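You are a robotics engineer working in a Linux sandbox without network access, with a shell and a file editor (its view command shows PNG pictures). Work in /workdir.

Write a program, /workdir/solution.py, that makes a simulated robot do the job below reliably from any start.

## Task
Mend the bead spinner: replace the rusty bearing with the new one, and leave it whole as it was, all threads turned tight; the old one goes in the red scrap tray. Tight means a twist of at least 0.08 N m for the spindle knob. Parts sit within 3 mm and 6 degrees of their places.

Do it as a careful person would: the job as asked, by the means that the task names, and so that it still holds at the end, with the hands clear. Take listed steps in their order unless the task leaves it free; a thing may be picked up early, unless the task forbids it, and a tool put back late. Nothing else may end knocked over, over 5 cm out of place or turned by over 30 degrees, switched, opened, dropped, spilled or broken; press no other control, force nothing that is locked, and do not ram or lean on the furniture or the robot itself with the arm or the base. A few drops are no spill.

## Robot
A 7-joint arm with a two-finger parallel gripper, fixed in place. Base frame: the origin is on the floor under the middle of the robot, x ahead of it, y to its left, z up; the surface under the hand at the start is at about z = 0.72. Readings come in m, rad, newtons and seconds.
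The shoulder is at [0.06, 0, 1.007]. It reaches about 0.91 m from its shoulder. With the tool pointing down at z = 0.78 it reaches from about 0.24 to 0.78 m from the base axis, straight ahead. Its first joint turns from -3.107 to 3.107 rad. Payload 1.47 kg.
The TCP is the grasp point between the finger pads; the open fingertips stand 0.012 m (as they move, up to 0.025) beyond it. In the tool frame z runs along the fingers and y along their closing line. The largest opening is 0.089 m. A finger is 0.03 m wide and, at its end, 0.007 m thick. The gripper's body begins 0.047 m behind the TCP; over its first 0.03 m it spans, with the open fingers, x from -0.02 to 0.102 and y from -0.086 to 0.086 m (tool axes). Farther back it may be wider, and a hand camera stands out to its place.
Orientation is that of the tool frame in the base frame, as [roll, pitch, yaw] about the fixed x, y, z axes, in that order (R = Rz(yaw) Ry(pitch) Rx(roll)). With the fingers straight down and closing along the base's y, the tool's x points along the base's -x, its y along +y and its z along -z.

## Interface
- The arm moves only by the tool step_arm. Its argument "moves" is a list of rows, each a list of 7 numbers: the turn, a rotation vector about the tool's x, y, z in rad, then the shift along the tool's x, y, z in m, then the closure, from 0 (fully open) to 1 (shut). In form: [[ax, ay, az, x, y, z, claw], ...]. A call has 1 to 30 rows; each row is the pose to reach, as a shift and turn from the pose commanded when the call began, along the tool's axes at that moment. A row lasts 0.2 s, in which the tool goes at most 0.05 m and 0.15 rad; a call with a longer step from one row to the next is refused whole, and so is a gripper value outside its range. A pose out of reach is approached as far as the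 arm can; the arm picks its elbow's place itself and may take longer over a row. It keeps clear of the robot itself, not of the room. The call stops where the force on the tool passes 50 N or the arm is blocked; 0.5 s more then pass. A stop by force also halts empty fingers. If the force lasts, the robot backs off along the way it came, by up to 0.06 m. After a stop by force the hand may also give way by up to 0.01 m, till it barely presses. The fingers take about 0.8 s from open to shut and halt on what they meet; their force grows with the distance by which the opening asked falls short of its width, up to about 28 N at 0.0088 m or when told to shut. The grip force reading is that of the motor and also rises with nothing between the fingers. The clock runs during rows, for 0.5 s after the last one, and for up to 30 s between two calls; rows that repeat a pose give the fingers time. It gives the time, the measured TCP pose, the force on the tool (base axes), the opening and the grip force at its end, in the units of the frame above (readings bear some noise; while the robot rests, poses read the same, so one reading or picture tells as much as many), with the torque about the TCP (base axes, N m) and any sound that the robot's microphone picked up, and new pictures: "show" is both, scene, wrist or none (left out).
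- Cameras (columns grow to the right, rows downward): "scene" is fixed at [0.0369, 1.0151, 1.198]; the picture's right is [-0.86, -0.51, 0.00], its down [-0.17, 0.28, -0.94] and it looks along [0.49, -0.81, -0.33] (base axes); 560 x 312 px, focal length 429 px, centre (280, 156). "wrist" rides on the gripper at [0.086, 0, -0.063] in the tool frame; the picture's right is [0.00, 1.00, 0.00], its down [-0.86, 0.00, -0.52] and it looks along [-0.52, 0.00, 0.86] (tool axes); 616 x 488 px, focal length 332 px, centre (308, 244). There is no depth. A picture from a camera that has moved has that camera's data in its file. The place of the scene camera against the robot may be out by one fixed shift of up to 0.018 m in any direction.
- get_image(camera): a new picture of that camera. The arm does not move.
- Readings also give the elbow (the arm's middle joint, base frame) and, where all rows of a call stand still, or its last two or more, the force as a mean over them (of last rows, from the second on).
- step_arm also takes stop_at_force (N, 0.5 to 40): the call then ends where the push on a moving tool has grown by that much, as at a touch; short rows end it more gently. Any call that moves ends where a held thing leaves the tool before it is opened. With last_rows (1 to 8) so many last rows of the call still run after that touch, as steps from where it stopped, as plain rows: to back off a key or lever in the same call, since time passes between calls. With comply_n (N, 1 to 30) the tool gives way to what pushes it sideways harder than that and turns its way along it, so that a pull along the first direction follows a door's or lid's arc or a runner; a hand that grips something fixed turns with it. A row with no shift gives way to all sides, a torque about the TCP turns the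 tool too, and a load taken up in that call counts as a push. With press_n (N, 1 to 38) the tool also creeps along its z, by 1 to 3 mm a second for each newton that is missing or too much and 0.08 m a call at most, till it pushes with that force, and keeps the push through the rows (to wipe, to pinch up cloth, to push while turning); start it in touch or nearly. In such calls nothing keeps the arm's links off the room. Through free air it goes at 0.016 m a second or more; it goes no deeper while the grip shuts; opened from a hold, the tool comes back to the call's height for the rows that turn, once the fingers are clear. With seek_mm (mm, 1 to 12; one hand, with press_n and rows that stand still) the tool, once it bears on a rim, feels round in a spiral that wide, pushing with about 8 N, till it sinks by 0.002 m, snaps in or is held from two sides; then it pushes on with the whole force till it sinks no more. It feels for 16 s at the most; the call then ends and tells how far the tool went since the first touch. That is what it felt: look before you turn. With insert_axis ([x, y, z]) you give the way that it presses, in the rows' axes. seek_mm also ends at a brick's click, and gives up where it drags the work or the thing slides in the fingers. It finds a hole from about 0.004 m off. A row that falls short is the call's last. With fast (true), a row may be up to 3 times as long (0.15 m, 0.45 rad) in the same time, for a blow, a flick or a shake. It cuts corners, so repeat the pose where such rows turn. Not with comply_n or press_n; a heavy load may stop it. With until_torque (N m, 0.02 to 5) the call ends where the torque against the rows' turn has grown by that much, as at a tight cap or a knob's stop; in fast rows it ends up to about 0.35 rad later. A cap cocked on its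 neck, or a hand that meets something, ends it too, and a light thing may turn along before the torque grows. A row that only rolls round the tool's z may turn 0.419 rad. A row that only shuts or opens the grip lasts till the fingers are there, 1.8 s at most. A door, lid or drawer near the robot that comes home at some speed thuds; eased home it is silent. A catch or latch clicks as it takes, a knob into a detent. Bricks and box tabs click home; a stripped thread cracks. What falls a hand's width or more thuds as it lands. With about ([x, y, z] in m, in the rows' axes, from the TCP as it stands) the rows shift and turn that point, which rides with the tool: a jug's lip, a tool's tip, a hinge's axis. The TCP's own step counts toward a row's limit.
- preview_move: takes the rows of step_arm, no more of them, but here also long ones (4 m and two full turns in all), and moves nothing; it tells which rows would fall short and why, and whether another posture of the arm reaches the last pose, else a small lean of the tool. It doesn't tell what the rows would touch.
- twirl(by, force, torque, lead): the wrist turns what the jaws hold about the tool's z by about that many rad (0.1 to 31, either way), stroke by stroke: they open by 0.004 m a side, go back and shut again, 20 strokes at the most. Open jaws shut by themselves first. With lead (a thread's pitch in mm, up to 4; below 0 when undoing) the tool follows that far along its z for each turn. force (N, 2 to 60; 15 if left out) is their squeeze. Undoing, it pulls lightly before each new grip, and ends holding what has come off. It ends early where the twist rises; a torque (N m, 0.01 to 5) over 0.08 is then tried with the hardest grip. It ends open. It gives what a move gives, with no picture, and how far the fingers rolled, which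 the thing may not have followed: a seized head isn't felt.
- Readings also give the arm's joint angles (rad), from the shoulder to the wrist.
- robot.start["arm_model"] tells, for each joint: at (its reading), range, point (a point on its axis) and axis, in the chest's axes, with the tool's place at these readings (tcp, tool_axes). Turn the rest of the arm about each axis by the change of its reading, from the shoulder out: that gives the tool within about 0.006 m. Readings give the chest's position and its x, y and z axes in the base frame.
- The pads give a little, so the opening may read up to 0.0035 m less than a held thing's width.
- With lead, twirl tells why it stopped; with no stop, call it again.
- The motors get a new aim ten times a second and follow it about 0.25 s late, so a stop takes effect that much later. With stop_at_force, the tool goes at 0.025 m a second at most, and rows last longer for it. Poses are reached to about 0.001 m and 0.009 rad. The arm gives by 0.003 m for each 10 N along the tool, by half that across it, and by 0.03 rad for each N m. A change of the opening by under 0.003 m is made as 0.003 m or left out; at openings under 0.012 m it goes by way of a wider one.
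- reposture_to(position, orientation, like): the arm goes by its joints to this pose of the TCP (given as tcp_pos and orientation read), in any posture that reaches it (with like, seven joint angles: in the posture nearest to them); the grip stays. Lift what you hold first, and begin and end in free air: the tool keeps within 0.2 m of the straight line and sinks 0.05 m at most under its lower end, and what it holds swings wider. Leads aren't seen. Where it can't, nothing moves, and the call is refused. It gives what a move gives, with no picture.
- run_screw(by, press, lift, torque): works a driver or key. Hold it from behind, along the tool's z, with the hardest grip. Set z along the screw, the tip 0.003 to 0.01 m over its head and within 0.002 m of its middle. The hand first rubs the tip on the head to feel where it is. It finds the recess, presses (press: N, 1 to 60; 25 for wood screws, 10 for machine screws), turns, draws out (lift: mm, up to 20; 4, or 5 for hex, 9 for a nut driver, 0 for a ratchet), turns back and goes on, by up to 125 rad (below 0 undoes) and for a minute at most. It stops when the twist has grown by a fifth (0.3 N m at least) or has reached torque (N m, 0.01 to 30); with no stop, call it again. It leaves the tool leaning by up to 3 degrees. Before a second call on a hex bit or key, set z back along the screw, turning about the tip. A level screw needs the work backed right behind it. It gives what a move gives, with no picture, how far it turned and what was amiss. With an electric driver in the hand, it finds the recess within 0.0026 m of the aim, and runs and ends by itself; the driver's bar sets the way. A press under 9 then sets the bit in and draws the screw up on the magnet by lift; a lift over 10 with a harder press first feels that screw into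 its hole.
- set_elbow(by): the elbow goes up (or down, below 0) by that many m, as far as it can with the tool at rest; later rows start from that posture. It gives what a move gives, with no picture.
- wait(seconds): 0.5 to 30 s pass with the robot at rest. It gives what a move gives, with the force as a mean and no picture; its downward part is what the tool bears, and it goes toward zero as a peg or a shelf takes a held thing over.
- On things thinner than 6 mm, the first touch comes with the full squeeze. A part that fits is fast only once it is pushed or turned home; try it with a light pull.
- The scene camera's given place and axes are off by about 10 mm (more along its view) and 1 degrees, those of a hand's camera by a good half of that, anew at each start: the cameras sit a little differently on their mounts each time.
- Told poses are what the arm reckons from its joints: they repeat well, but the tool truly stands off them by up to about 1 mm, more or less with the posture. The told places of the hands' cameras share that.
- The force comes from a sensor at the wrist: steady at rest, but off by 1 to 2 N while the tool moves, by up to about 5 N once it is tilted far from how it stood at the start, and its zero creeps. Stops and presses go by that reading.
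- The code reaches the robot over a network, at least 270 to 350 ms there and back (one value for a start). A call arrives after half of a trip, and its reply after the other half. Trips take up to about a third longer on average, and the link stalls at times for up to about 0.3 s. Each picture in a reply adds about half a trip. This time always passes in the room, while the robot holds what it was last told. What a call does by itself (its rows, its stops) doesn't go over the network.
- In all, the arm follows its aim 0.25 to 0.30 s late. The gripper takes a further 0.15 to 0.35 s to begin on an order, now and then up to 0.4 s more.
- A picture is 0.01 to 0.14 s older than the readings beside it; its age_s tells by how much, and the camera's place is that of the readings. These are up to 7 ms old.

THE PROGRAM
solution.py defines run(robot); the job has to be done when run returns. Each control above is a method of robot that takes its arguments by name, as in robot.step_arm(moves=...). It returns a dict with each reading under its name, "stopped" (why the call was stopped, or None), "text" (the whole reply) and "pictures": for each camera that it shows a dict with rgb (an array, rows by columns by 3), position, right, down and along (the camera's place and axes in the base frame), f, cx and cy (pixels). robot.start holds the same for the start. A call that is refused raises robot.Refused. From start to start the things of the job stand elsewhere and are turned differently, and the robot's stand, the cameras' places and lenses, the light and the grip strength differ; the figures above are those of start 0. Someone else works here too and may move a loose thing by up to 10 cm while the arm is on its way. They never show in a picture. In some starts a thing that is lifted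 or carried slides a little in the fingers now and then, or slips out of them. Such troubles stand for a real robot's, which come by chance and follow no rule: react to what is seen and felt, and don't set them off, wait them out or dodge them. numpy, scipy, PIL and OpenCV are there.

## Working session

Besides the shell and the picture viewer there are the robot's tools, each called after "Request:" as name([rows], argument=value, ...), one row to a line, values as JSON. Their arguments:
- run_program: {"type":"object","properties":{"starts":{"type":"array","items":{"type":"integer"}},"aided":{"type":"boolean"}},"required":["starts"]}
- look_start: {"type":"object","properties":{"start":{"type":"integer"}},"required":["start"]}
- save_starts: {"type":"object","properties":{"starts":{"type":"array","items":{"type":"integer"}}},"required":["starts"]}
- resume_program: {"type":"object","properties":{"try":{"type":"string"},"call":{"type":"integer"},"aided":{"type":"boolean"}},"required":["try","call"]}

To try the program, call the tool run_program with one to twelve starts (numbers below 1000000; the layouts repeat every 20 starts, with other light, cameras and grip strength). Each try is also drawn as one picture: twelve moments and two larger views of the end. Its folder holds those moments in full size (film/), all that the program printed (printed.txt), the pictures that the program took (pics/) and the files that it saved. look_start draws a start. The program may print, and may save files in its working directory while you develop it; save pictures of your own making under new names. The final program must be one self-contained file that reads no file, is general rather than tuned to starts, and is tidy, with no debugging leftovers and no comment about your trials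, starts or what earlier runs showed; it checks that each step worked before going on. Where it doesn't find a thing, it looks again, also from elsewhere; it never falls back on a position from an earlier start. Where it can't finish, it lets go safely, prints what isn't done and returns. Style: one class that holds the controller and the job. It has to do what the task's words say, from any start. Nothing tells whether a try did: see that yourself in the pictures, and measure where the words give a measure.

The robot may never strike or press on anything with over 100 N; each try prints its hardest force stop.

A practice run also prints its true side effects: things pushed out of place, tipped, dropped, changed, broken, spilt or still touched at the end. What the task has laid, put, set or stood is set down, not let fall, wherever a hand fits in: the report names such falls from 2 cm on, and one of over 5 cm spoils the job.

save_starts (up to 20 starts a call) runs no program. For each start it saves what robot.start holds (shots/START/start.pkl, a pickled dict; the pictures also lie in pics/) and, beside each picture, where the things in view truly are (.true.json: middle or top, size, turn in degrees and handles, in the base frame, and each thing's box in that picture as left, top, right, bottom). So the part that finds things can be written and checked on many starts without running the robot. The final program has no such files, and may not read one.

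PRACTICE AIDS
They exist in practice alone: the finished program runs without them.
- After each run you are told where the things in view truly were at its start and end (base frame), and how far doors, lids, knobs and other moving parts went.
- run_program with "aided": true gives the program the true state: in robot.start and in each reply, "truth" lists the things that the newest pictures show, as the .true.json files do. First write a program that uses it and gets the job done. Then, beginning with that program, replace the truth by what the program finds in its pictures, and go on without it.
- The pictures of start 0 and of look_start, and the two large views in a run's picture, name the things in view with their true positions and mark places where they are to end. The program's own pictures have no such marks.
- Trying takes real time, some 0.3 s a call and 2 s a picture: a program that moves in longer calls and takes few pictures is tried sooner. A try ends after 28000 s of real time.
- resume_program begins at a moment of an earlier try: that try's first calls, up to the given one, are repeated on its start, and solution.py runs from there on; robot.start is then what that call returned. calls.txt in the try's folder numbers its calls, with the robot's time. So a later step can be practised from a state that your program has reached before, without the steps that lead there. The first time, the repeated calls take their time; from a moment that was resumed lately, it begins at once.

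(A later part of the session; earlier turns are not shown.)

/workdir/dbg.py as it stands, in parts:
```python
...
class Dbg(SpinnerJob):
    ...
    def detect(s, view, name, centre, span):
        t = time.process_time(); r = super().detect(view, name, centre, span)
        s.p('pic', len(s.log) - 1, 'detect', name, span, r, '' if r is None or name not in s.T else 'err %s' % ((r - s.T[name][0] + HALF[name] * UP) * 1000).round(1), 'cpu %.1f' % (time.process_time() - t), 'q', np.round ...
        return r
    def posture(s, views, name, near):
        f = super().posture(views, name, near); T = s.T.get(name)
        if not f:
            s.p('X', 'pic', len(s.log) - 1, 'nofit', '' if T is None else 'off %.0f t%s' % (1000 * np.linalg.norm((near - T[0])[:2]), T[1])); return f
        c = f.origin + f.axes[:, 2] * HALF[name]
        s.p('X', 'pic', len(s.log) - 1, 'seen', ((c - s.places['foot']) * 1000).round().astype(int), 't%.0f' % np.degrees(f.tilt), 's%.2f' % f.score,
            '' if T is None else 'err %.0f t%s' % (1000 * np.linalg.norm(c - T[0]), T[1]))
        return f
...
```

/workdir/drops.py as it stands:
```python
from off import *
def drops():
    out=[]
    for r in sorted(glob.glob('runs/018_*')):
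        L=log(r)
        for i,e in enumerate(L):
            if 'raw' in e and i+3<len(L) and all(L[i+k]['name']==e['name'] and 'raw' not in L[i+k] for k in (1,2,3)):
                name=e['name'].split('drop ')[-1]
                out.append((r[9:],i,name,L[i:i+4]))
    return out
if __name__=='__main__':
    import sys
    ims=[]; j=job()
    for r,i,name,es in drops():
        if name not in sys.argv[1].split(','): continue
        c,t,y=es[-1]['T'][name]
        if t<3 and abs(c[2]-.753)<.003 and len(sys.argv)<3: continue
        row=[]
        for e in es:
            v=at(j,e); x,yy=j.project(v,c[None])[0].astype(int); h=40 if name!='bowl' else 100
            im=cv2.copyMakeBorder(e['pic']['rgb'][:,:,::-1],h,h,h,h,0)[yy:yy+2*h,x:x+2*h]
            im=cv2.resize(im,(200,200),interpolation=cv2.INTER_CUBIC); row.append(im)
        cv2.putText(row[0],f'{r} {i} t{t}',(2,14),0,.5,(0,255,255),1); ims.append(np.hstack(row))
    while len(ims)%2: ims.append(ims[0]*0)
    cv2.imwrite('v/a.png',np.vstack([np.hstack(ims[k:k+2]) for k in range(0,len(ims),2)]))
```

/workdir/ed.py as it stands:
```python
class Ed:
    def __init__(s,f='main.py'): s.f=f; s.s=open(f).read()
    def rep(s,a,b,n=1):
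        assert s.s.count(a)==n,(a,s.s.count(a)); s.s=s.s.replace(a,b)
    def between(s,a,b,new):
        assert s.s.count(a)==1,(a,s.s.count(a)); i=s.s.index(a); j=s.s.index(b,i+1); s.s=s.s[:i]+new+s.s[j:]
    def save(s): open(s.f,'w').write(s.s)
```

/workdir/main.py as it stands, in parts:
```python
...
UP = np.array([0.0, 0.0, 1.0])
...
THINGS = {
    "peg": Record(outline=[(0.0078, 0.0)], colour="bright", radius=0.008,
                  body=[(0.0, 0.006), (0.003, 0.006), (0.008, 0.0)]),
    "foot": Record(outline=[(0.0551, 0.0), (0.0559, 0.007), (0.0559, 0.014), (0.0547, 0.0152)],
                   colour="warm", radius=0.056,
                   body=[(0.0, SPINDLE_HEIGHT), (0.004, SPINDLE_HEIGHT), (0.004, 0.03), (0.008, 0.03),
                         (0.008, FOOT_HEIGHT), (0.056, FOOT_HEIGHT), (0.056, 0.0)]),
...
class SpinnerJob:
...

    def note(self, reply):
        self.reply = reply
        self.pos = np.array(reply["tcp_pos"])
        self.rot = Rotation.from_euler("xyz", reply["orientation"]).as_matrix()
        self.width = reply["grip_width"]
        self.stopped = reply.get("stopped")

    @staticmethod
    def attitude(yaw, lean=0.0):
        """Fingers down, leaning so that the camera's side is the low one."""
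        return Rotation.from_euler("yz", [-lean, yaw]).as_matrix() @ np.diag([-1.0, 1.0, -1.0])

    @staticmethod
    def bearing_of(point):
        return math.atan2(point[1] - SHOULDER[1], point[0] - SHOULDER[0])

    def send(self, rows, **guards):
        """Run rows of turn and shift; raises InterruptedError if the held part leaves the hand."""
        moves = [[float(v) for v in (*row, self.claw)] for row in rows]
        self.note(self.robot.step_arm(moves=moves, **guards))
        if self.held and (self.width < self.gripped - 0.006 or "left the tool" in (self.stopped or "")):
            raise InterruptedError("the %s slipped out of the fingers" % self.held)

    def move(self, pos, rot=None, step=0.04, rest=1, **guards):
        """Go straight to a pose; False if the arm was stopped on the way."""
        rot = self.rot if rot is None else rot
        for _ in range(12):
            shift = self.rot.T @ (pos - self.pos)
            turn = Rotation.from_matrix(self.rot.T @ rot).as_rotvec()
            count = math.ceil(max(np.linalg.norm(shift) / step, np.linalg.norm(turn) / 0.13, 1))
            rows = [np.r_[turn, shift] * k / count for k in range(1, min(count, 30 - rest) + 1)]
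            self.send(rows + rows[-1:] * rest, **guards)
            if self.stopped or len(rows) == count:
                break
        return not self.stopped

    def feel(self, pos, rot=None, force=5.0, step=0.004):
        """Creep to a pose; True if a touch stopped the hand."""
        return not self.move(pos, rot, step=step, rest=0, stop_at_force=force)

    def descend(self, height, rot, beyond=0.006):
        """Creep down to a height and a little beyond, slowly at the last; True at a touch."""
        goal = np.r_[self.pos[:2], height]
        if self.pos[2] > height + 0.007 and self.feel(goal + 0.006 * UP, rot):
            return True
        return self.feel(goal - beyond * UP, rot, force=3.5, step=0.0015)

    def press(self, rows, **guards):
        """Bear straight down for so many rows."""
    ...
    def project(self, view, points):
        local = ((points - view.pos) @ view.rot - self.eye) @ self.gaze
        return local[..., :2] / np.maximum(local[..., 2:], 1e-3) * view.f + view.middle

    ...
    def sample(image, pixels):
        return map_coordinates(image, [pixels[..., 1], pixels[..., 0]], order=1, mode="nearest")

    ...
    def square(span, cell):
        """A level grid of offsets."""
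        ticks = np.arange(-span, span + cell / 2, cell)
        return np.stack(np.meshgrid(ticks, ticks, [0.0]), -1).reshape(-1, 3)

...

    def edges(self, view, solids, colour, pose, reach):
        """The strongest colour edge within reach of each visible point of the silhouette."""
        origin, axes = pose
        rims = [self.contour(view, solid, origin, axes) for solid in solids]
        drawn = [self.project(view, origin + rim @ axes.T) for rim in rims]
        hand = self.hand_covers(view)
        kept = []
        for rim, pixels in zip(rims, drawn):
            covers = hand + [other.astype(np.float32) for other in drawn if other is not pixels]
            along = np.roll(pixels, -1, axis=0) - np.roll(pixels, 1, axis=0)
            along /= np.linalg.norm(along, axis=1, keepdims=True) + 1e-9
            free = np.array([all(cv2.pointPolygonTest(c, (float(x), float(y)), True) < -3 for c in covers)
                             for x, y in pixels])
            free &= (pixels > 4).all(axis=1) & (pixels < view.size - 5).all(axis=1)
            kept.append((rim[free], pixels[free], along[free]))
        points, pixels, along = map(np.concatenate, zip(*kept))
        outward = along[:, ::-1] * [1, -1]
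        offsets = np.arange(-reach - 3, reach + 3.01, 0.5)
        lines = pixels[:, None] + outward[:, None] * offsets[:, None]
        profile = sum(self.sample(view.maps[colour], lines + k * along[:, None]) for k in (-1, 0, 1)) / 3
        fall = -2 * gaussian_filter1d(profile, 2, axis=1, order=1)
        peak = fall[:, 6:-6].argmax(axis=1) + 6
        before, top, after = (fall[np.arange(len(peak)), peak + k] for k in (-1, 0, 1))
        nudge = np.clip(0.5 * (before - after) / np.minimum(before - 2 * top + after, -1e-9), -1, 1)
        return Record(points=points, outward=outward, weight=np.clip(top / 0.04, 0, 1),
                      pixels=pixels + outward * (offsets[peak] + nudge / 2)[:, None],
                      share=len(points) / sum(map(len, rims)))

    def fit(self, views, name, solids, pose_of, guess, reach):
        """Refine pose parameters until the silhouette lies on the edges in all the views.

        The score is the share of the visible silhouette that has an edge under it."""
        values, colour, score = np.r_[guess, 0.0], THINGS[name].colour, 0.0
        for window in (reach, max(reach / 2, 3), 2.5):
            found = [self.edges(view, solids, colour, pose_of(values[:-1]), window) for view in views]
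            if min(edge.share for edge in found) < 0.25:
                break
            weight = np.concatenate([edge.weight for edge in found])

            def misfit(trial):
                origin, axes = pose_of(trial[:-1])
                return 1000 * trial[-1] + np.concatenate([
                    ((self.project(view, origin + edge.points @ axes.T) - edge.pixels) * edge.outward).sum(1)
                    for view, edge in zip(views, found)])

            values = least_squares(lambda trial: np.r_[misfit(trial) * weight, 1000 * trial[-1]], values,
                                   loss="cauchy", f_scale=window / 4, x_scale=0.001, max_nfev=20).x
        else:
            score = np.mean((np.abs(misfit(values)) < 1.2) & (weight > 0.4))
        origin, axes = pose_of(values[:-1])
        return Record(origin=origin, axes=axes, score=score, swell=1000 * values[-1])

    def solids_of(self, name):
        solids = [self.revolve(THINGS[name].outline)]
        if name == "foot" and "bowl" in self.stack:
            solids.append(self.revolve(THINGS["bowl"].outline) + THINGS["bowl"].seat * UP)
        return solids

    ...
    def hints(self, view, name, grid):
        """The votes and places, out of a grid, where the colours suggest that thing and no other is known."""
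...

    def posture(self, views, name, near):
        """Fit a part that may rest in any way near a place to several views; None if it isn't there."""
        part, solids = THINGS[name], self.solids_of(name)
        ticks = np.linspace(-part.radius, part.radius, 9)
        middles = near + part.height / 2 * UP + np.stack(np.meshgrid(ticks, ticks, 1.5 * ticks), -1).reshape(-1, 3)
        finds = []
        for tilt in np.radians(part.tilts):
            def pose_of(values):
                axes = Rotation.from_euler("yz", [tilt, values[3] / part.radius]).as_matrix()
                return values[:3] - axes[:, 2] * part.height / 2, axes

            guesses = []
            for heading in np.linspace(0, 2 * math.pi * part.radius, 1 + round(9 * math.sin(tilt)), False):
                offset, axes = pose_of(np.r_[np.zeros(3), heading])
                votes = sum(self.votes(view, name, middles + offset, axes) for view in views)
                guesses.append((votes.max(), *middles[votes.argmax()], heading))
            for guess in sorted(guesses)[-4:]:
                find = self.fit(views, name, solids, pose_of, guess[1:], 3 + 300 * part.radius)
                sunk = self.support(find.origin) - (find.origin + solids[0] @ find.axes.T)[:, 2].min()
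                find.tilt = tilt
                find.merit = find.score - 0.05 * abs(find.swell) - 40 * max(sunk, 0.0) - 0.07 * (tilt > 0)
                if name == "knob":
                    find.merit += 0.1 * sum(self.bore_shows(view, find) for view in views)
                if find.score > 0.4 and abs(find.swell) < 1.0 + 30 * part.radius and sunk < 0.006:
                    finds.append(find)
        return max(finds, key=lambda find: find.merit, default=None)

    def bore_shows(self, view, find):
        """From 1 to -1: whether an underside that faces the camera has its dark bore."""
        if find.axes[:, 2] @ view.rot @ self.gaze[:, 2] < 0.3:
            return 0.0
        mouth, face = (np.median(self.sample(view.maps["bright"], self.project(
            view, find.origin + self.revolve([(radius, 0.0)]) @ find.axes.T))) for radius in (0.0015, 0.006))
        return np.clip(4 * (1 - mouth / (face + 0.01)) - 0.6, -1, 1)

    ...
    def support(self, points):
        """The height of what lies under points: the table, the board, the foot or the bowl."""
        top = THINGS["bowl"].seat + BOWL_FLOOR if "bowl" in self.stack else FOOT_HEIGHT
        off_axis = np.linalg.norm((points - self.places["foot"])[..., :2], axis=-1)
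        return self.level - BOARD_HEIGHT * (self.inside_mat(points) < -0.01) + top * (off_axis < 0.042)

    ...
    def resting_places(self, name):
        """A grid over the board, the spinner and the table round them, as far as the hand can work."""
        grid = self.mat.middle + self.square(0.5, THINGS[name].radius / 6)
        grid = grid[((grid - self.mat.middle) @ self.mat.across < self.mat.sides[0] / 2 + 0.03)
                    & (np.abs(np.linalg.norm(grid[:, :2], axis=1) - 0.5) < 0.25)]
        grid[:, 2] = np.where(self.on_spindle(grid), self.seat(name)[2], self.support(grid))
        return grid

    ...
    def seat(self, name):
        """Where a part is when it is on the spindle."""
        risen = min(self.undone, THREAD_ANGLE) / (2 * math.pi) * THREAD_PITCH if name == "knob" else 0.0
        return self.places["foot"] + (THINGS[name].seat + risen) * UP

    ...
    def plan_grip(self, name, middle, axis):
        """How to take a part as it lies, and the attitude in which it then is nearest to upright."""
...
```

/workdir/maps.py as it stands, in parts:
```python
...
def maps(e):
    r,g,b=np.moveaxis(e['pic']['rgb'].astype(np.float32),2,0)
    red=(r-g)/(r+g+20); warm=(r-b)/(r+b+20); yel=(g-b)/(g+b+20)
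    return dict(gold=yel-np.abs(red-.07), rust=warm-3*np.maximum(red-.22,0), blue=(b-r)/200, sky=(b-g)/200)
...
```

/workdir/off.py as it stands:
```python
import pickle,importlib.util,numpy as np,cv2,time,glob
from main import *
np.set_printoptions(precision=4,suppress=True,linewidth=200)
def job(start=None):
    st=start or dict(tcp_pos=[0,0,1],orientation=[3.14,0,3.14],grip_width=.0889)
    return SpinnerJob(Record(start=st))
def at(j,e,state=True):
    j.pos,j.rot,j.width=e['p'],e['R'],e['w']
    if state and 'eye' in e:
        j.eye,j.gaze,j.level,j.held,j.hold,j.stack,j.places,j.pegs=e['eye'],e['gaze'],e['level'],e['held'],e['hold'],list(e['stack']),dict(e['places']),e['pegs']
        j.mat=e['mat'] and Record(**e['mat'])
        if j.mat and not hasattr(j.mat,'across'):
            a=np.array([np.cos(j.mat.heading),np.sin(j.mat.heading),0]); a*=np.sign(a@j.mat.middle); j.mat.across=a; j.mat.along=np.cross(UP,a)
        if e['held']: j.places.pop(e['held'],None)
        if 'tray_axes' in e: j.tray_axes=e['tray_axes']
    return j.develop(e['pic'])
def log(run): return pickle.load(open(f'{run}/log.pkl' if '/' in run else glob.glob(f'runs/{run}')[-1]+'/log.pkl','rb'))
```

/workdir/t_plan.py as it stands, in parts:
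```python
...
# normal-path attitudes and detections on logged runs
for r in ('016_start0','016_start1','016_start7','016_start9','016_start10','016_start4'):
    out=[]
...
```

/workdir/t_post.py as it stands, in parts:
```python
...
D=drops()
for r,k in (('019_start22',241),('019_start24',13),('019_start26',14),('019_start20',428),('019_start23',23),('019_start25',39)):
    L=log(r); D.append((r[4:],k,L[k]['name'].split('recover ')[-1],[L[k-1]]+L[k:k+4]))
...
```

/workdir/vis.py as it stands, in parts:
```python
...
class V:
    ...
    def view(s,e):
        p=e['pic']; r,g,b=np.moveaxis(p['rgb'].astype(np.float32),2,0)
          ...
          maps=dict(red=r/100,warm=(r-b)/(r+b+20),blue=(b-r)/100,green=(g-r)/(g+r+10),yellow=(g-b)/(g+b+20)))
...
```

```bash
cd /workdir && export OMP_NUM_THREADS=1; cat > t6.py <<'E'
from off import *
L=log('016_start9')
for i,e in enumerate(L):
    if e['name'].endswith('pick_up knob'):
        j=job(); v=at(j,e); c=j.places['knob']
        grid=c+j.square(.01,.011/8)
        H=j.hints(v,'knob',grid)
        print(i,c,e['T']['knob'],H, j.detect(v,'knob',c,.12))
        for _,h in H:
            f=j.fit([v],'knob',j.solids_of('knob'),lambda xy:(np.r_[xy,c[2]],np.eye(3)),h[:2],3.5); print(f.score,f.swell,f.origin)
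L=log('019_start23')
ims=[]
for i in range(22,27):
    e=L[i]; j=job(); v=at(j,e); print(i,e['name'],e['T']['bowl'],j.stack,j.places.keys(), j.places['foot'])
    ims.append(e['pic']['rgb'][:,:,::-1])
cv2.imwrite('v/a.png',cv2.resize(np.vstack([np.hstack(ims[1:3]),np.hstack(ims[3:5])]),None,fx=.7,fy=.7))
j.places.pop('bowl',None)
views=[at(j,e) for e in L[23:27]]; j.places.pop('bowl',None)
c=e['T']['bowl'][0]-.021*UP
f=j.fit(views,'bowl',j.solids_of('bowl'),lambda p:(p,np.eye(3)),c,10); print(f.score,f.swell,f.origin,c)
print([j.edges(v,j.solids_of('bowl'),'warm',(c,np.eye(3)),5).share for v in views])
print(j.hints(views[1],'bowl',j.resting_places('bowl')))
E
python3 t6.py
```

```text
24 [0.4815 0.0257 0.7446] (array([0.55 , 0.017, 0.752]), 0, 152.0) [] [0.5514 0.0175 0.7446]
25 [0.5513 0.0175 0.7446] (array([0.55 , 0.017, 0.752]), 0, 152.0) [(np.float32(0.97770673), array([0.551 , 0.0172, 0.7446]))] [0.5504 0.0177 0.7446]
0.9019607843137255 -0.21976609192101285 [0.5504 0.0177 0.7446]
35 [0.4805 0.0259 0.7446] (array([0.481, 0.025, 0.752]), 0, 149.0) [(np.float32(0.9690192), array([0.4801, 0.0255, 0.7446]))] [0.4805 0.0259 0.7446]
0.8235294117647058 -0.5077081730272942 [0.4805 0.0259 0.7446]
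22 recover bowl (array([0.515, 0.07 , 0.765]), 0, -76.0) ['new bearing'] dict_keys(['foot', 'tray', 'knob', 'sleeve', 'old bearing']) [0.535  0.2151 0.7441]
23 recover bowl (array([0.515, 0.07 , 0.765]), 0, -76.0) ['new bearing'] dict_keys(['foot', 'tray', 'knob', 'sleeve', 'old bearing']) [0.535  0.2151 0.7441]
24 recover bowl (array([0.515, 0.07 , 0.765]), 0, -76.0) ['new bearing'] dict_keys(['foot', 'tray', 'knob', 'sleeve', 'old bearing']) [0.535  0.2151 0.7441]
25 recover bowl (array([0.515, 0.07 , 0.765]), 0, -76.0) ['new bearing'] dict_keys(['foot', 'tray', 'knob', 'sleeve', 'old bearing']) [0.535  0.2151 0.7441]
26 recover bowl (array([0.515, 0.07 , 0.765]), 0, -76.0) ['new bearing'] dict_keys(['foot', 'tray', 'knob', 'sleeve', 'old bearing']) [0.535  0.2151 0.7441]
0.9956616052060737 1.0089592783351224 [0.5151 0.0701 0.7424] [0.515 0.07  0.744]
[1.0, 1.0, 1.0, 1.0]
[(np.float32(0.97201633), array([0.5184, 0.0702, 0.7441])), (np.float32(0.8366629), array([0.5346, 0.1995, 0.7601])), (np.float32(0.39270473), array([ 0.381 , -0.1158,  0.7201])), (np.float32(0.29123574), array([ 0.5346, -0.1158,  0.7201])), (np.float32(0.19667669), array([ 0.6154, -0.1158,  0.7201]))]
```

View /workdir/v/a.png

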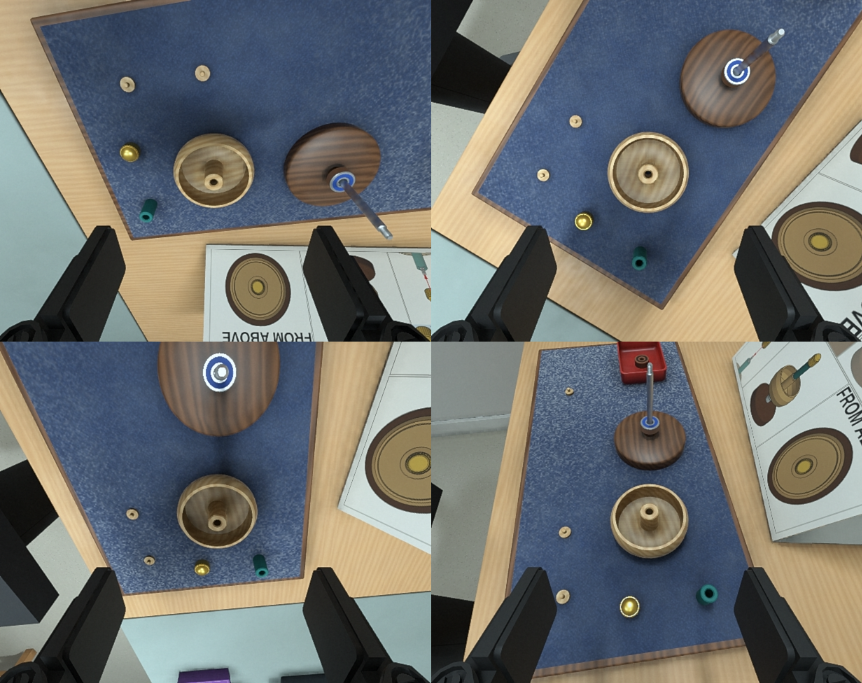

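```bash
cd /workdir && export OMP_NUM_THREADS=1; cat > t7.py <<'E'
from off import *
import sys
r,k,n=sys.argv[1],int(sys.argv[2]),sys.argv[3]
HALF = {'knob': .0085, 'sleeve': .015, 'bowl': .021, 'old bearing': .0055, 'new bearing': .0055}
L=log(r); j=job()
views=[at(j,e) for e in L[k:k+4]]; j.places.pop(n,None); j.undone=40
c=L[k+3]['T'][n]; print(c)
H=j.hints(views[1],n,j.resting_places(n)); h=min(H,key=lambda h:np.linalg.norm((h[1]-c[0])[:2]))[1]; print(h)
fit=j.fit
def f(views,name,solids,pose_of,guess,reach):
    r=fit(views,name,solids,pose_of,guess,reach); o,a=pose_of(np.array(guess))
    print('tilt %.0f'%np.degrees(np.arccos(a[2,2])),'guess',((o+a[:,2]*HALF[n]-c[0])*1000).round(),'->',((r.origin+r.axes[:,2]*HALF[n]-c[0])*1000).round(),'s%.2f w%.1f'%(r.score,r.swell)); return r
j.fit=f
print(j.posture(views,n,h))
ims=[]
for e,v in zip(L[k:k+4],views):
    x,y=j.project(v,c[0][None])[0].astype(int); hh=50
    im=cv2.copyMakeBorder(e['pic']['rgb'][:,:,::-1],hh,hh,hh,hh,0)[y:y+2*hh,x:x+2*hh]
    g=cv2.copyMakeBorder(v.maps[THINGS[n].colour],hh,hh,hh,hh,0)[y:y+2*hh,x:x+2*hh]; g=(np.clip((g-g.min())/(g.max()-g.min()),0,1)*255).astype(np.uint8)
    ims.append(np.vstack([cv2.resize(im,(250,250),interpolation=cv2.INTER_CUBIC),cv2.resize(cv2.cvtColor(g,8),(250,250))]))
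cv2.imwrite('v/a.png',np.hstack(ims))
E
python3 t7.py 019_start23 23 bowl; python3 t7.py 019_start26 14 knob
```

```text
(array([0.515, 0.07 , 0.765]), 0, -76.0)
[0.5184 0.0702 0.7441]
tilt 0 guess [3. 0. 0.] -> [ 0. -0. -3.] s0.98 w6.1
tilt 12 guess [3. 0. 0.] -> [ 1.  0. -3.] s0.67 w2.3
tilt 12 guess [3. 0. 0.] -> [-0. -0. -3.] s0.66 w1.6
tilt 12 guess [3. 0. 0.] -> [-0.  1. -2.] s0.64 w0.7
tilt 25 guess [3. 0. 0.] -> [ 1.  0. -4.] s0.52 w0.9
tilt 25 guess [3. 0. 0.] -> [ 1.  0. -3.] s0.55 w1.6
tilt 25 guess [3. 0. 0.] -> [-0. -1. -4.] s0.51 w0.8
tilt 25 guess [3. 0. 0.] -> [ 0.  0. -3.] s0.46 w1.1
None
(array([0.48 , 0.238, 0.798]), 0, -66.0)
[0.4812 0.238  0.7909]
tilt 0 guess [ 12.   6. -15.] -> [ 13.   6. -18.] s0.19 w0.2
tilt 90 guess [ -2. -11.  18.] -> [ -1. -13.  19.] s0.16 w-0.4
tilt 90 guess [  1. -11.  18.] -> [  1. -12.  15.] s0.26 w0.4
tilt 90 guess [ 1.  0. -3.] -> [-0.  1.  1.] s0.44 w-2.2
tilt 90 guess [  9.   6. -15.] -> [ 10.   6. -19.] s0.22 w0.5
tilt 127 guess [  1. -11.  18.] -> [  2. -11.  21.] s0.31 w-1.4
tilt 127 guess [ -2. -11.  14.] -> [ -1. -11.  13.] s0.25 w0.0
tilt 127 guess [ 1.  3. -3.] -> [ 1.  2. -1.] s0.38 w-1.3
tilt 127 guess [ 1. -8. 18.] -> [ 0. -9. 15.] s0.33 w-0.5
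tilt 180 guess [  1. -11.  14.] -> [  0. -11.  11.] s0.26 w0.2
None
```

View /workdir/v/a.png

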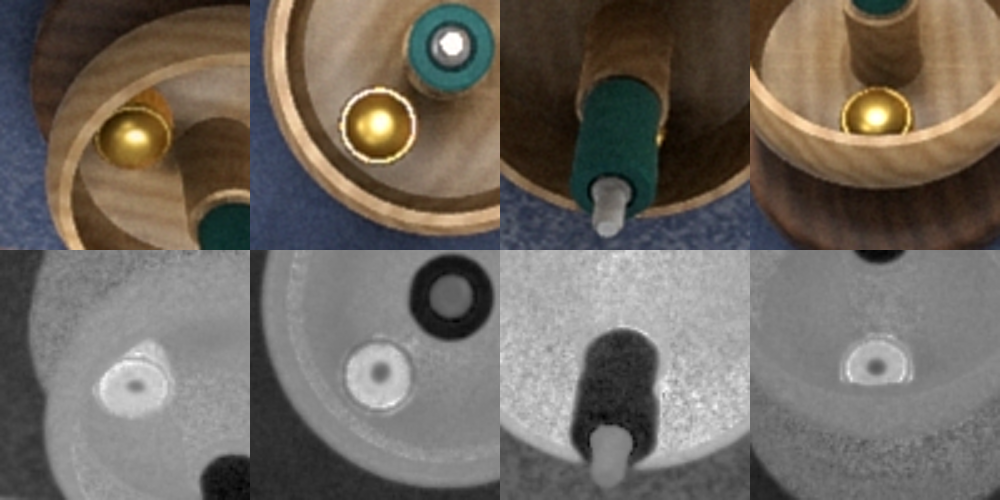

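```bash
cd /workdir && export OMP_NUM_THREADS=1; python3 - <<'E'
from ed import Ed
e=Ed()
e.between('    def posture(self, views, name, near):','    def bore_shows', '''    @staticmethod
    def tilted(part, tilt, heading):
        """The pose of a tilted part as a function of its middle and of a further swing of its heading."""
        def pose_of(values):
            swung = heading + values[3] * math.sin(tilt) / part.radius
            axes = Rotation.from_rotvec([tilt * math.cos(swung), tilt * math.sin(swung), 0.0]).as_matrix()
            return values[:3] - axes[:, 2] * part.height / 2, axes
        return pose_of

    def posture(self, views, name, near):
        """Fit a part that may rest in any way near a place to several views; None if it isn't there."""
        part, solids = THINGS[name], self.solids_of(name)
        ticks = np.linspace(-part.radius, part.radius, 9)
        middles = near + part.height / 2 * UP + np.stack(np.meshgrid(ticks, ticks, 1.5 * ticks), -1).reshape(-1, 3)
        views = [view for view in views if np.mean(self.in_sight(view, near + solids[0])) > 0.4] or views
        finds = []
        for tilt in np.radians(part.tilts):
            guesses = []
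            for heading in np.linspace(0, 2 * math.pi, 1 + round(9 * math.sin(tilt)), endpoint=False):
                offset, axes = self.tilted(part, tilt, heading)(np.zeros(4))
                votes = sum(self.votes(view, name, middles + offset, axes) for view in views)
                guesses.append((votes.max(), heading, *middles[votes.argmax()], 0.0))
            for _, heading, *guess in sorted(guesses)[-4:]:
                find = self.fit(views, name, solids, self.tilted(part, tilt, heading), guess, 3 + 300 * part.radius)
                sunk = self.support(find.origin) - (find.origin + solids[0] @ find.axes.T)[:, 2].min()
                find.tilt = tilt
                find.merit = find.score - 0.05 * abs(find.swell) - 40 * max(sunk, 0.0) - 0.07 * (tilt > 0)
                if name == "knob":
                    find.merit += 0.1 * sum(self.bore_shows(view, find) for view in views)
                if find.score > 0.4 and abs(find.swell) < 1.0 + 30 * part.radius and sunk < 0.006:
                    finds.append(find)
        return max(finds, key=lambda find: find.merit, default=None)

''')
e.rep('''    def edges(self, view, solids, colour, pose, reach):
''','''    def in_sight(self, view, points):
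        """Which points the spinner does not hide from the camera."""
        rays = view.pos + view.rot @ self.eye - points
        lines = points[:, None] + rays[:, None] / rays[:, None, 2:] * np.arange(0.006, 0.13, 0.004)[:, None]
        off_axis = np.linalg.norm((lines - self.places["foot"])[..., :2], axis=-1)
        tops = [np.interp(off_axis, *np.transpose(THINGS[name].body), right=-1.0) + self.seat(name)[2]
                for name in ["foot", *self.stack]]
        return (lines[..., 2] > np.max(tops, axis=0)).all(axis=1)

    def edges(self, view, solids, name, pose, reach):
''')
e.rep('''            free &= (pixels > 4).all(axis=1) & (pixels < view.size - 5).all(axis=1)
''','''            free &= (pixels > 4).all(axis=1) & (pixels < view.size - 5).all(axis=1)
            if name != "foot" and "foot" in self.places:
                free &= self.in_sight(view, origin + rim @ axes.T)
''')
e.rep('''        profile = sum(self.sample(view.maps[colour], lines + k * along[:, None]) for k in (-1, 0, 1)) / 3
''','''        image = view.maps[THINGS[name].colour]
        profile = sum(self.sample(image, lines + k * along[:, None]) for k in (-1, 0, 1)) / 3
''')
e.rep('''        values, colour, score = np.r_[guess, 0.0], THINGS[name].colour, 0.0
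''','''        values, score = np.r_[guess, 0.0], 0.0
''')
e.rep('''self.edges(view, solids, colour, pose_of(values[:-1]), window) for view in views]
            if min(edge.share for edge in found) < 0.25:''','''self.edges(view, solids, name, pose_of(values[:-1]), window) for view in views]
            if np.mean([edge.share for edge in found]) < 0.25:''')
e.rep('''                   colour="warm", radius=0.056,
''','''                   colour="warm", radius=0.056, seat=0.0,
''')
e.save()
E
time python3 t_post.py "knob,sleeve,bowl,old bearing,new bearing" plan | grep -v 't0>0 err [01] s1.00\|t180>0 err [01] s1.00' | sed 's/\[.*\] //; s/ cpu [0-9]*//g'
```

```text
13 13 knob h0 t180>180 err 1 s0.92 w0.0 | gap 4.0 yaw 0.1 lean 0.48 aside 7 depth 7 open 33 left 88
13 18 sleev h1 t71>60 err 1 s0.85 w-0.4 | gap 4.0 yaw -1.7 lean 0.06 aside 0 depth 6 open 30 left 3
13 23 bowl h0 t26>25 err 1 s0.73 w-0.3 | gap 4.0 yaw -1.9 lean -0.29 aside -0 depth 11 open 35 left 3
13 38 new b h0 t33>32 err 1 s1.00 w0.1 | gap 4.0 yaw -1.5 lean 0.00 aside -0 depth 11 open 40 left 3
14 15 sleev h0 t64>60 err 0 s0.95 w-0.4 | gap 4.0 yaw -1.7 lean 0.00 aside -0 depth 0 open 30 left 28
14 20 bowl h0 t180>0 err 3 s0.87 w0.8
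14 25 old bearing t90 NOHINT 0.46 0.38 0.33 0.33 [164. 110. -10.]
14 31 new b h0 t10>15 err 0 s1.00 w0.3 | gap 4.0 yaw -1.3 lean 0.00 aside 0 depth 7 open 40 left 3
15 12 knob h0 t0>0 err 2 s0.80 w0.0
15 17 knob h0 t180>180 err 1 s0.89 w0.2 | gap 4.0 yaw -1.6 lean -0.85 aside -7 depth 7 open 33 left 99
15 22 sleev h0 t90>90 err 1 s0.99 w-0.1 | gap 4.0 yaw -1.2 lean 0.13 aside 0 depth 6 open 44 left 82
15 27 bowl h0 t12>12 err 1 s0.82 w0.4 | gap 4.0 yaw -1.6 lean -0.28 aside -0 depth 11 open 36 left 3
15 32 old b h0 t0>15 err 1 s0.88 w0.3 | gap 4.0 yaw -1.2 lean -0.00 aside 7 depth 4 open 39 left 7
16 12 knob h0 t0>90 err 2 s0.62 w0.4 | gap 1.8 yaw -1.6 lean -0.20 aside -8 depth 3 open 34 left 47
16 17 sleev h0 t90>90 err 1 s0.94 w-0.0 | gap 0.5 yaw -2.1 lean -0.85 aside -7 depth 4 open 36 left 83
16 22 bowl h0 t180>0 err 3 s0.89 w0.9
16 27 old bearing t90 NOHINT 0.44 0.38 0.37 0.36 [156.  85. -11.]
17 12 knob h0 t143>0 err 4 s0.82 w-0.4 | gap 3.4 yaw -1.6 lean -0.19 aside -8 depth 6 open 31 left 0
17 17 sleev h0 t90>90 err 1 s0.99 w0.1 | gap 4.0 yaw -1.8 lean -0.48 aside 0 depth 1 open 30 left 53
17 22 bowl h0 t28>25 err 2 s0.72 w1.0 | gap 4.0 yaw -1.4 lean -0.30 aside 0 depth 11 open 35 left 3
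17 27 old b h0 t180>15 err 3 s0.79 w0.0 | gap 4.0 yaw -1.4 lean 0.00 aside 7 depth 6 open 40 left 4
19 12 knob h0 t90>90 err 1 s0.95 w0.2 | gap 4.0 yaw -1.5 lean -0.84 aside -5 depth 3 open 33 left 73
19 17 sleev h1 t33>30 err 1 s0.83 w-0.6 | gap 3.4 yaw -1.4 lean 0.00 aside -11 depth 6 open 29 left 1
19 22 bowl h0 t25>25 err 2 s0.60 w1.1 | gap 4.0 yaw -2.2 lean -0.85 aside -0 depth 10 open 49 left 25
19 33 new bearing t90 NOHINT 0.57 0.54 0.54 0.38 [-141.  152.   14.]
2 12 knob h2 t180>180 err 2 s0.89 w0.5 | gap 4.0 yaw -1.5 lean -0.85 aside -7 depth 6 open 32 left 99
2 17 sleev h1 t90>90 err 1 s0.93 w0.1 | gap 4.0 yaw -2.4 lean -0.78 aside -9 depth 3 open 31 left 14
2 22 bowl h0 t23>25 err 2 s0.88 w2.1 | gap 4.0 yaw -0.4 lean 0.00 aside -0 depth 11 open 35 left 2
4 12 knob h0 t0>0 err 5 s0.76 w0.1 | gap 4.0 yaw -0.1 lean -0.00 aside -2 depth 6 open 33 left 0
4 17 knob h0 t0>0 err 5 s0.79 w0.2 | gap 4.0 yaw -0.1 lean 0.01 aside -1 depth 5 open 33 left 0
4 22 knob h0 t127>127 err 1 s0.91 w-0.6 | gap 4.0 yaw -1.0 lean -0.03 aside 0 depth 10 open 34 left 64
4 27 sleev h0 t0>0 err 1 s0.96 w-1.2 | gap 3.4 yaw -1.6 lean -0.06 aside -6 depth 7 open 29 left 0
4 32 bowl h0 t180>0 err 3 s0.90 w1.0
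4 59 new b h0 t30>32 err 1 s1.00 w0.1 | gap 4.0 yaw -0.3 lean 0.00 aside 0 depth 11 open 39 left 3
5 12 knob h0 t0>0 err 3 s0.81 w0.2 | gap 4.0 yaw -1.6 lean -0.41 aside -7 depth 4 open 33 left 0
5 19 sleev h0 t90>90 err 0 s1.00 w-0.0 | gap 4.0 yaw -1.7 lean -0.72 aside -7 depth 4 open 29 left 17
5 24 bowl h0 t171>12 err 3 s0.92 w0.3 | gap 4.0 yaw -1.5 lean 0.00 aside 0 depth 11 open 35 left 3
5 41 old b h3 t0>15 err 2 s0.88 w0.3 | gap 4.0 yaw -1.1 lean 0.00 aside -0 depth 4 open 40 left 3
5 47 new b h0 t34>32 err 1 s1.00 w0.0 | gap 4.0 yaw -1.6 lean -0.00 aside -0 depth 11 open 40 left 1
8 12 knob h0 t0>0 err 3 s0.65 w-0.5
8 17 knob h0 t0>0 err 3 s0.79 w0.0 | gap 4.0 yaw -0.0 lean 0.00 aside -0 depth 8 open 33 left 0
8 22 knob h0 t180>180 err 1 s0.79 w0.3 | gap 4.0 yaw 0.0 lean 0.13 aside -0 depth 8 open 33 left 108
8 27 sleev h0 t0>0 err 1 s0.97 w-1.0 | gap 4.0 yaw -1.6 lean -0.09 aside -7 depth 6 open 30 left 0
8 32 bowl h0 t171>0 err 1 s0.70 w0.9
24 13 knob h0 t0>90 err 2 s0.60 w-1.3 | gap -3.2 yaw -0.4 lean -0.48 aside 3 depth 6 open 32 left 30
26 14 knob h0 t0>90 err 2 s0.71 w-0.9 | gap -2.9 yaw -2.5 lean -0.56 aside -3 depth 7 open 32 left 26
20 428 knob h0 t153>0 err 4 s0.75 w-0.9
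23 23 bowl h0 t0>0 err 2 s1.00 w1.0
25 39 bowl h0 t9>12 err 2 s0.90 w0.4 | gap 4.0 yaw -1.5 lean 0.00 aside -0 depth 11 open 36 left 3
real	3m24.487s
user	6m16.428s
sys	0m2.789s
```

```bash
cd /workdir && export OMP_NUM_THREADS=1; cat > t8.py <<'E'
from off import *
L=log('019_start24'); j=job(); at(j,L[16]); j.places.pop('knob',None); print(j.stack, L[16]['T']['knob'], j.places['foot'])
from multiprocessing import Pool
def one(a):
    rho,ang=a
    m=j.places['foot']+[rho*np.cos(ang),rho*np.sin(ang),.046+.006]
    p=j.plan_grip('knob',m,UP); h=p.rot.T@(m-p.pos)
    return f'{rho} {ang} gap {p.gap*1000:.1f} yaw {np.arctan2(p.rot[1,1],p.rot[0,1])-np.pi/2:.1f} lean {-np.arcsin(p.rot[2,0]):.2f} aside {h[0]*1e3:.0f} depth {25-h[2]*1e3:.0f} open {p.opening*1e3:.0f}'
with Pool(2) as P: print('\n'.join(P.map(one,[(r,a) for r in (.022,.028) for a in (0,1,2,3,4,5)])))
E
python3 t8.py
```

```text
['old bearing', 'bowl', 'sleeve'] (array([0.479, 0.188, 0.798]), 0, -90.0) [0.4856 0.2146 0.7446]
0.022 0 gap 3.3 yaw -0.0 lean -0.17 aside -9 depth 1 open 31
0.022 1 gap 2.6 yaw -2.1 lean 0.18 aside 8 depth 2 open 30
0.022 2 gap 2.0 yaw -1.1 lean 0.14 aside 5 depth 3 open 28
0.022 3 gap 3.0 yaw -0.2 lean 0.17 aside 8 depth 1 open 30
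0.022 4 gap 3.3 yaw -2.3 lean -0.17 aside -9 depth 1 open 31
0.022 5 gap 2.5 yaw -1.2 lean -0.19 aside -8 depth 2 open 30
0.028 0 gap -0.2 yaw -0.0 lean -0.16 aside -8 depth 5 open 26
0.028 1 gap 0.6 yaw -2.1 lean 0.09 aside 9 depth 5 open 26
0.028 2 gap 1.8 yaw -1.1 lean 0.12 aside 10 depth 3 open 28
0.028 3 gap 0.2 yaw -0.1 lean 0.06 aside 7 depth 5 open 27
0.028 4 gap -0.5 yaw -2.3 lean -0.17 aside -8 depth 5 open 26
0.028 5 gap 1.4 yaw -1.3 lean -0.11 aside -10 depth 2 open 28
```

```bash
cd /workdir && export OMP_NUM_THREADS=1; python3 - <<'E'
from ed import Ed
e=Ed()
e.rep('''body=[(0.0, 0.017), (0.011, 0.014), (0.011, 0.0)], radius=0.011, height=0.017,
                   width=0.022, grip=0.006, hang=(0.0, 0.0265), lean=0.0, tilts=(0, 90, 127, 180),
                   seat=0.114,''','''body=[(0.0, 0.017), (0.0075, 0.015), (0.011, 0.012), (0.011, 0.0)], radius=0.011, height=0.017,
                   width=0.022, grip=0.006, hang=(0.0, 0.0265), lean=0.0, tilts=(0, 90, 127, 150, 180),
                   seat=0.114,''')
e.rep('''            opening = part.width * math.sqrt(1 - askew ** 2) + part.height * askew + 2 * margin
''','''            opening = 2 * margin + 2 * max(r * math.sqrt(1 - askew ** 2) + abs(z - part.grip) * askew
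                                           for r, z in part.body if r <= part.width / 2)
''')
e.rep('''            cost = (sunk - gap + 0.015''','''            cost = (sunk - gap - min(gap, 0.0) + 0.015''')
e.save()
E
time python3 t_post.py "knob" plan | sed 's/\[.*\] //; s/ cpu [0-9]*//g'; python3 t_plan.py | tr '|' '\n' | grep -c MISS; cat main.py dbg.py > solution.py
```

```text
13 13 knob h0 t180>180 err 1 s0.92 w0.0 | gap 4.0 yaw 0.1 lean 0.31 aside 2 depth 7 open 32 left 97
15 12 knob h0 t0>0 err 2 s0.80 w0.0
15 17 knob h0 t180>180 err 1 s0.89 w0.2 | gap 4.0 yaw -1.6 lean -0.85 aside -7 depth 7 open 33 left 99
16 12 knob h0 t0>90 err 2 s0.62 w0.4 | gap 1.9 yaw -1.6 lean -0.20 aside -8 depth 2 open 34 left 46
17 12 knob h0 t143>0 err 4 s0.82 w-0.4 | gap 3.4 yaw -1.6 lean -0.18 aside -8 depth 6 open 31 left 0
19 12 knob h0 t90>90 err 1 s0.95 w0.2 | gap 4.0 yaw -1.5 lean -0.83 aside -6 depth 3 open 34 left 73
2 12 knob h2 t180>180 err 2 s0.89 w0.5 | gap 4.0 yaw -1.5 lean -0.85 aside -7 depth 6 open 33 left 99
4 12 knob h0 t0>0 err 5 s0.76 w0.1 | gap 4.0 yaw -1.6 lean -0.39 aside -7 depth 6 open 33 left 0
4 17 knob h0 t0>0 err 5 s0.79 w0.2 | gap 4.0 yaw -1.6 lean -0.38 aside -7 depth 6 open 33 left 0
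4 22 knob h0 t127>127 err 1 s0.91 w-0.6 | gap 4.0 yaw -1.0 lean -0.03 aside 0 depth 10 open 34 left 64
5 12 knob h0 t0>0 err 3 s0.81 w0.2 | gap 4.0 yaw -1.6 lean -0.41 aside -7 depth 4 open 33 left 0
8 12 knob h0 t0>0 err 3 s0.65 w-0.5
8 17 knob h0 t0>0 err 3 s0.79 w0.0 | gap 4.0 yaw -0.0 lean 0.00 aside 0 depth 8 open 33 left 0
8 22 knob h0 t180>150 err 1 s0.84 w0.1 | gap 4.0 yaw -0.2 lean -0.16 aside 0 depth 8 open 32 left 109
24 13 knob h0 t0>90 err 2 s0.60 w-1.3 | gap 2.4 yaw -1.9 lean -0.05 aside -10 depth 1 open 30 left 89
26 14 knob h0 t0>90 err 2 s0.71 w-0.9 | gap -1.8 yaw -2.5 lean -0.68 aside 11 depth 2 open 29 left 19
20 428 knob h0 t153>150 err 1 s0.74 w-1.0 | gap 4.0 yaw -1.4 lean -0.01 aside 8 depth 9 open 34 left 86
5
real	1m14.202s
user	2m11.772s
sys	0m2.341s
```

```bash
cd /workdir && export OMP_NUM_THREADS=1; python3 - <<'E'
from ed import Ed
e=Ed()
e.rep('''        part = THINGS[name]
        middle = find.origin + part.grip * find.axes[:, 2]
        plan = self.plan_grip(name, middle, find.axes[:, 2])
''','''        part, axis = THINGS[name], find.axes[:, 2]
        middle = find.origin + part.grip * axis
        if name == "knob" and self.support(middle) > self.level + THINGS["bowl"].seat:
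            # Inside the bowl there is no room to lean: it is lifted out as it lies.
            axis, middle[2] = UP, self.support(middle) + part.grip
        plan = self.plan_grip(name, middle, axis)
''')
e.save()
E
cat main.py dbg.py > solution.py; python3 -c "import solution"
```

```text
(no output)
```

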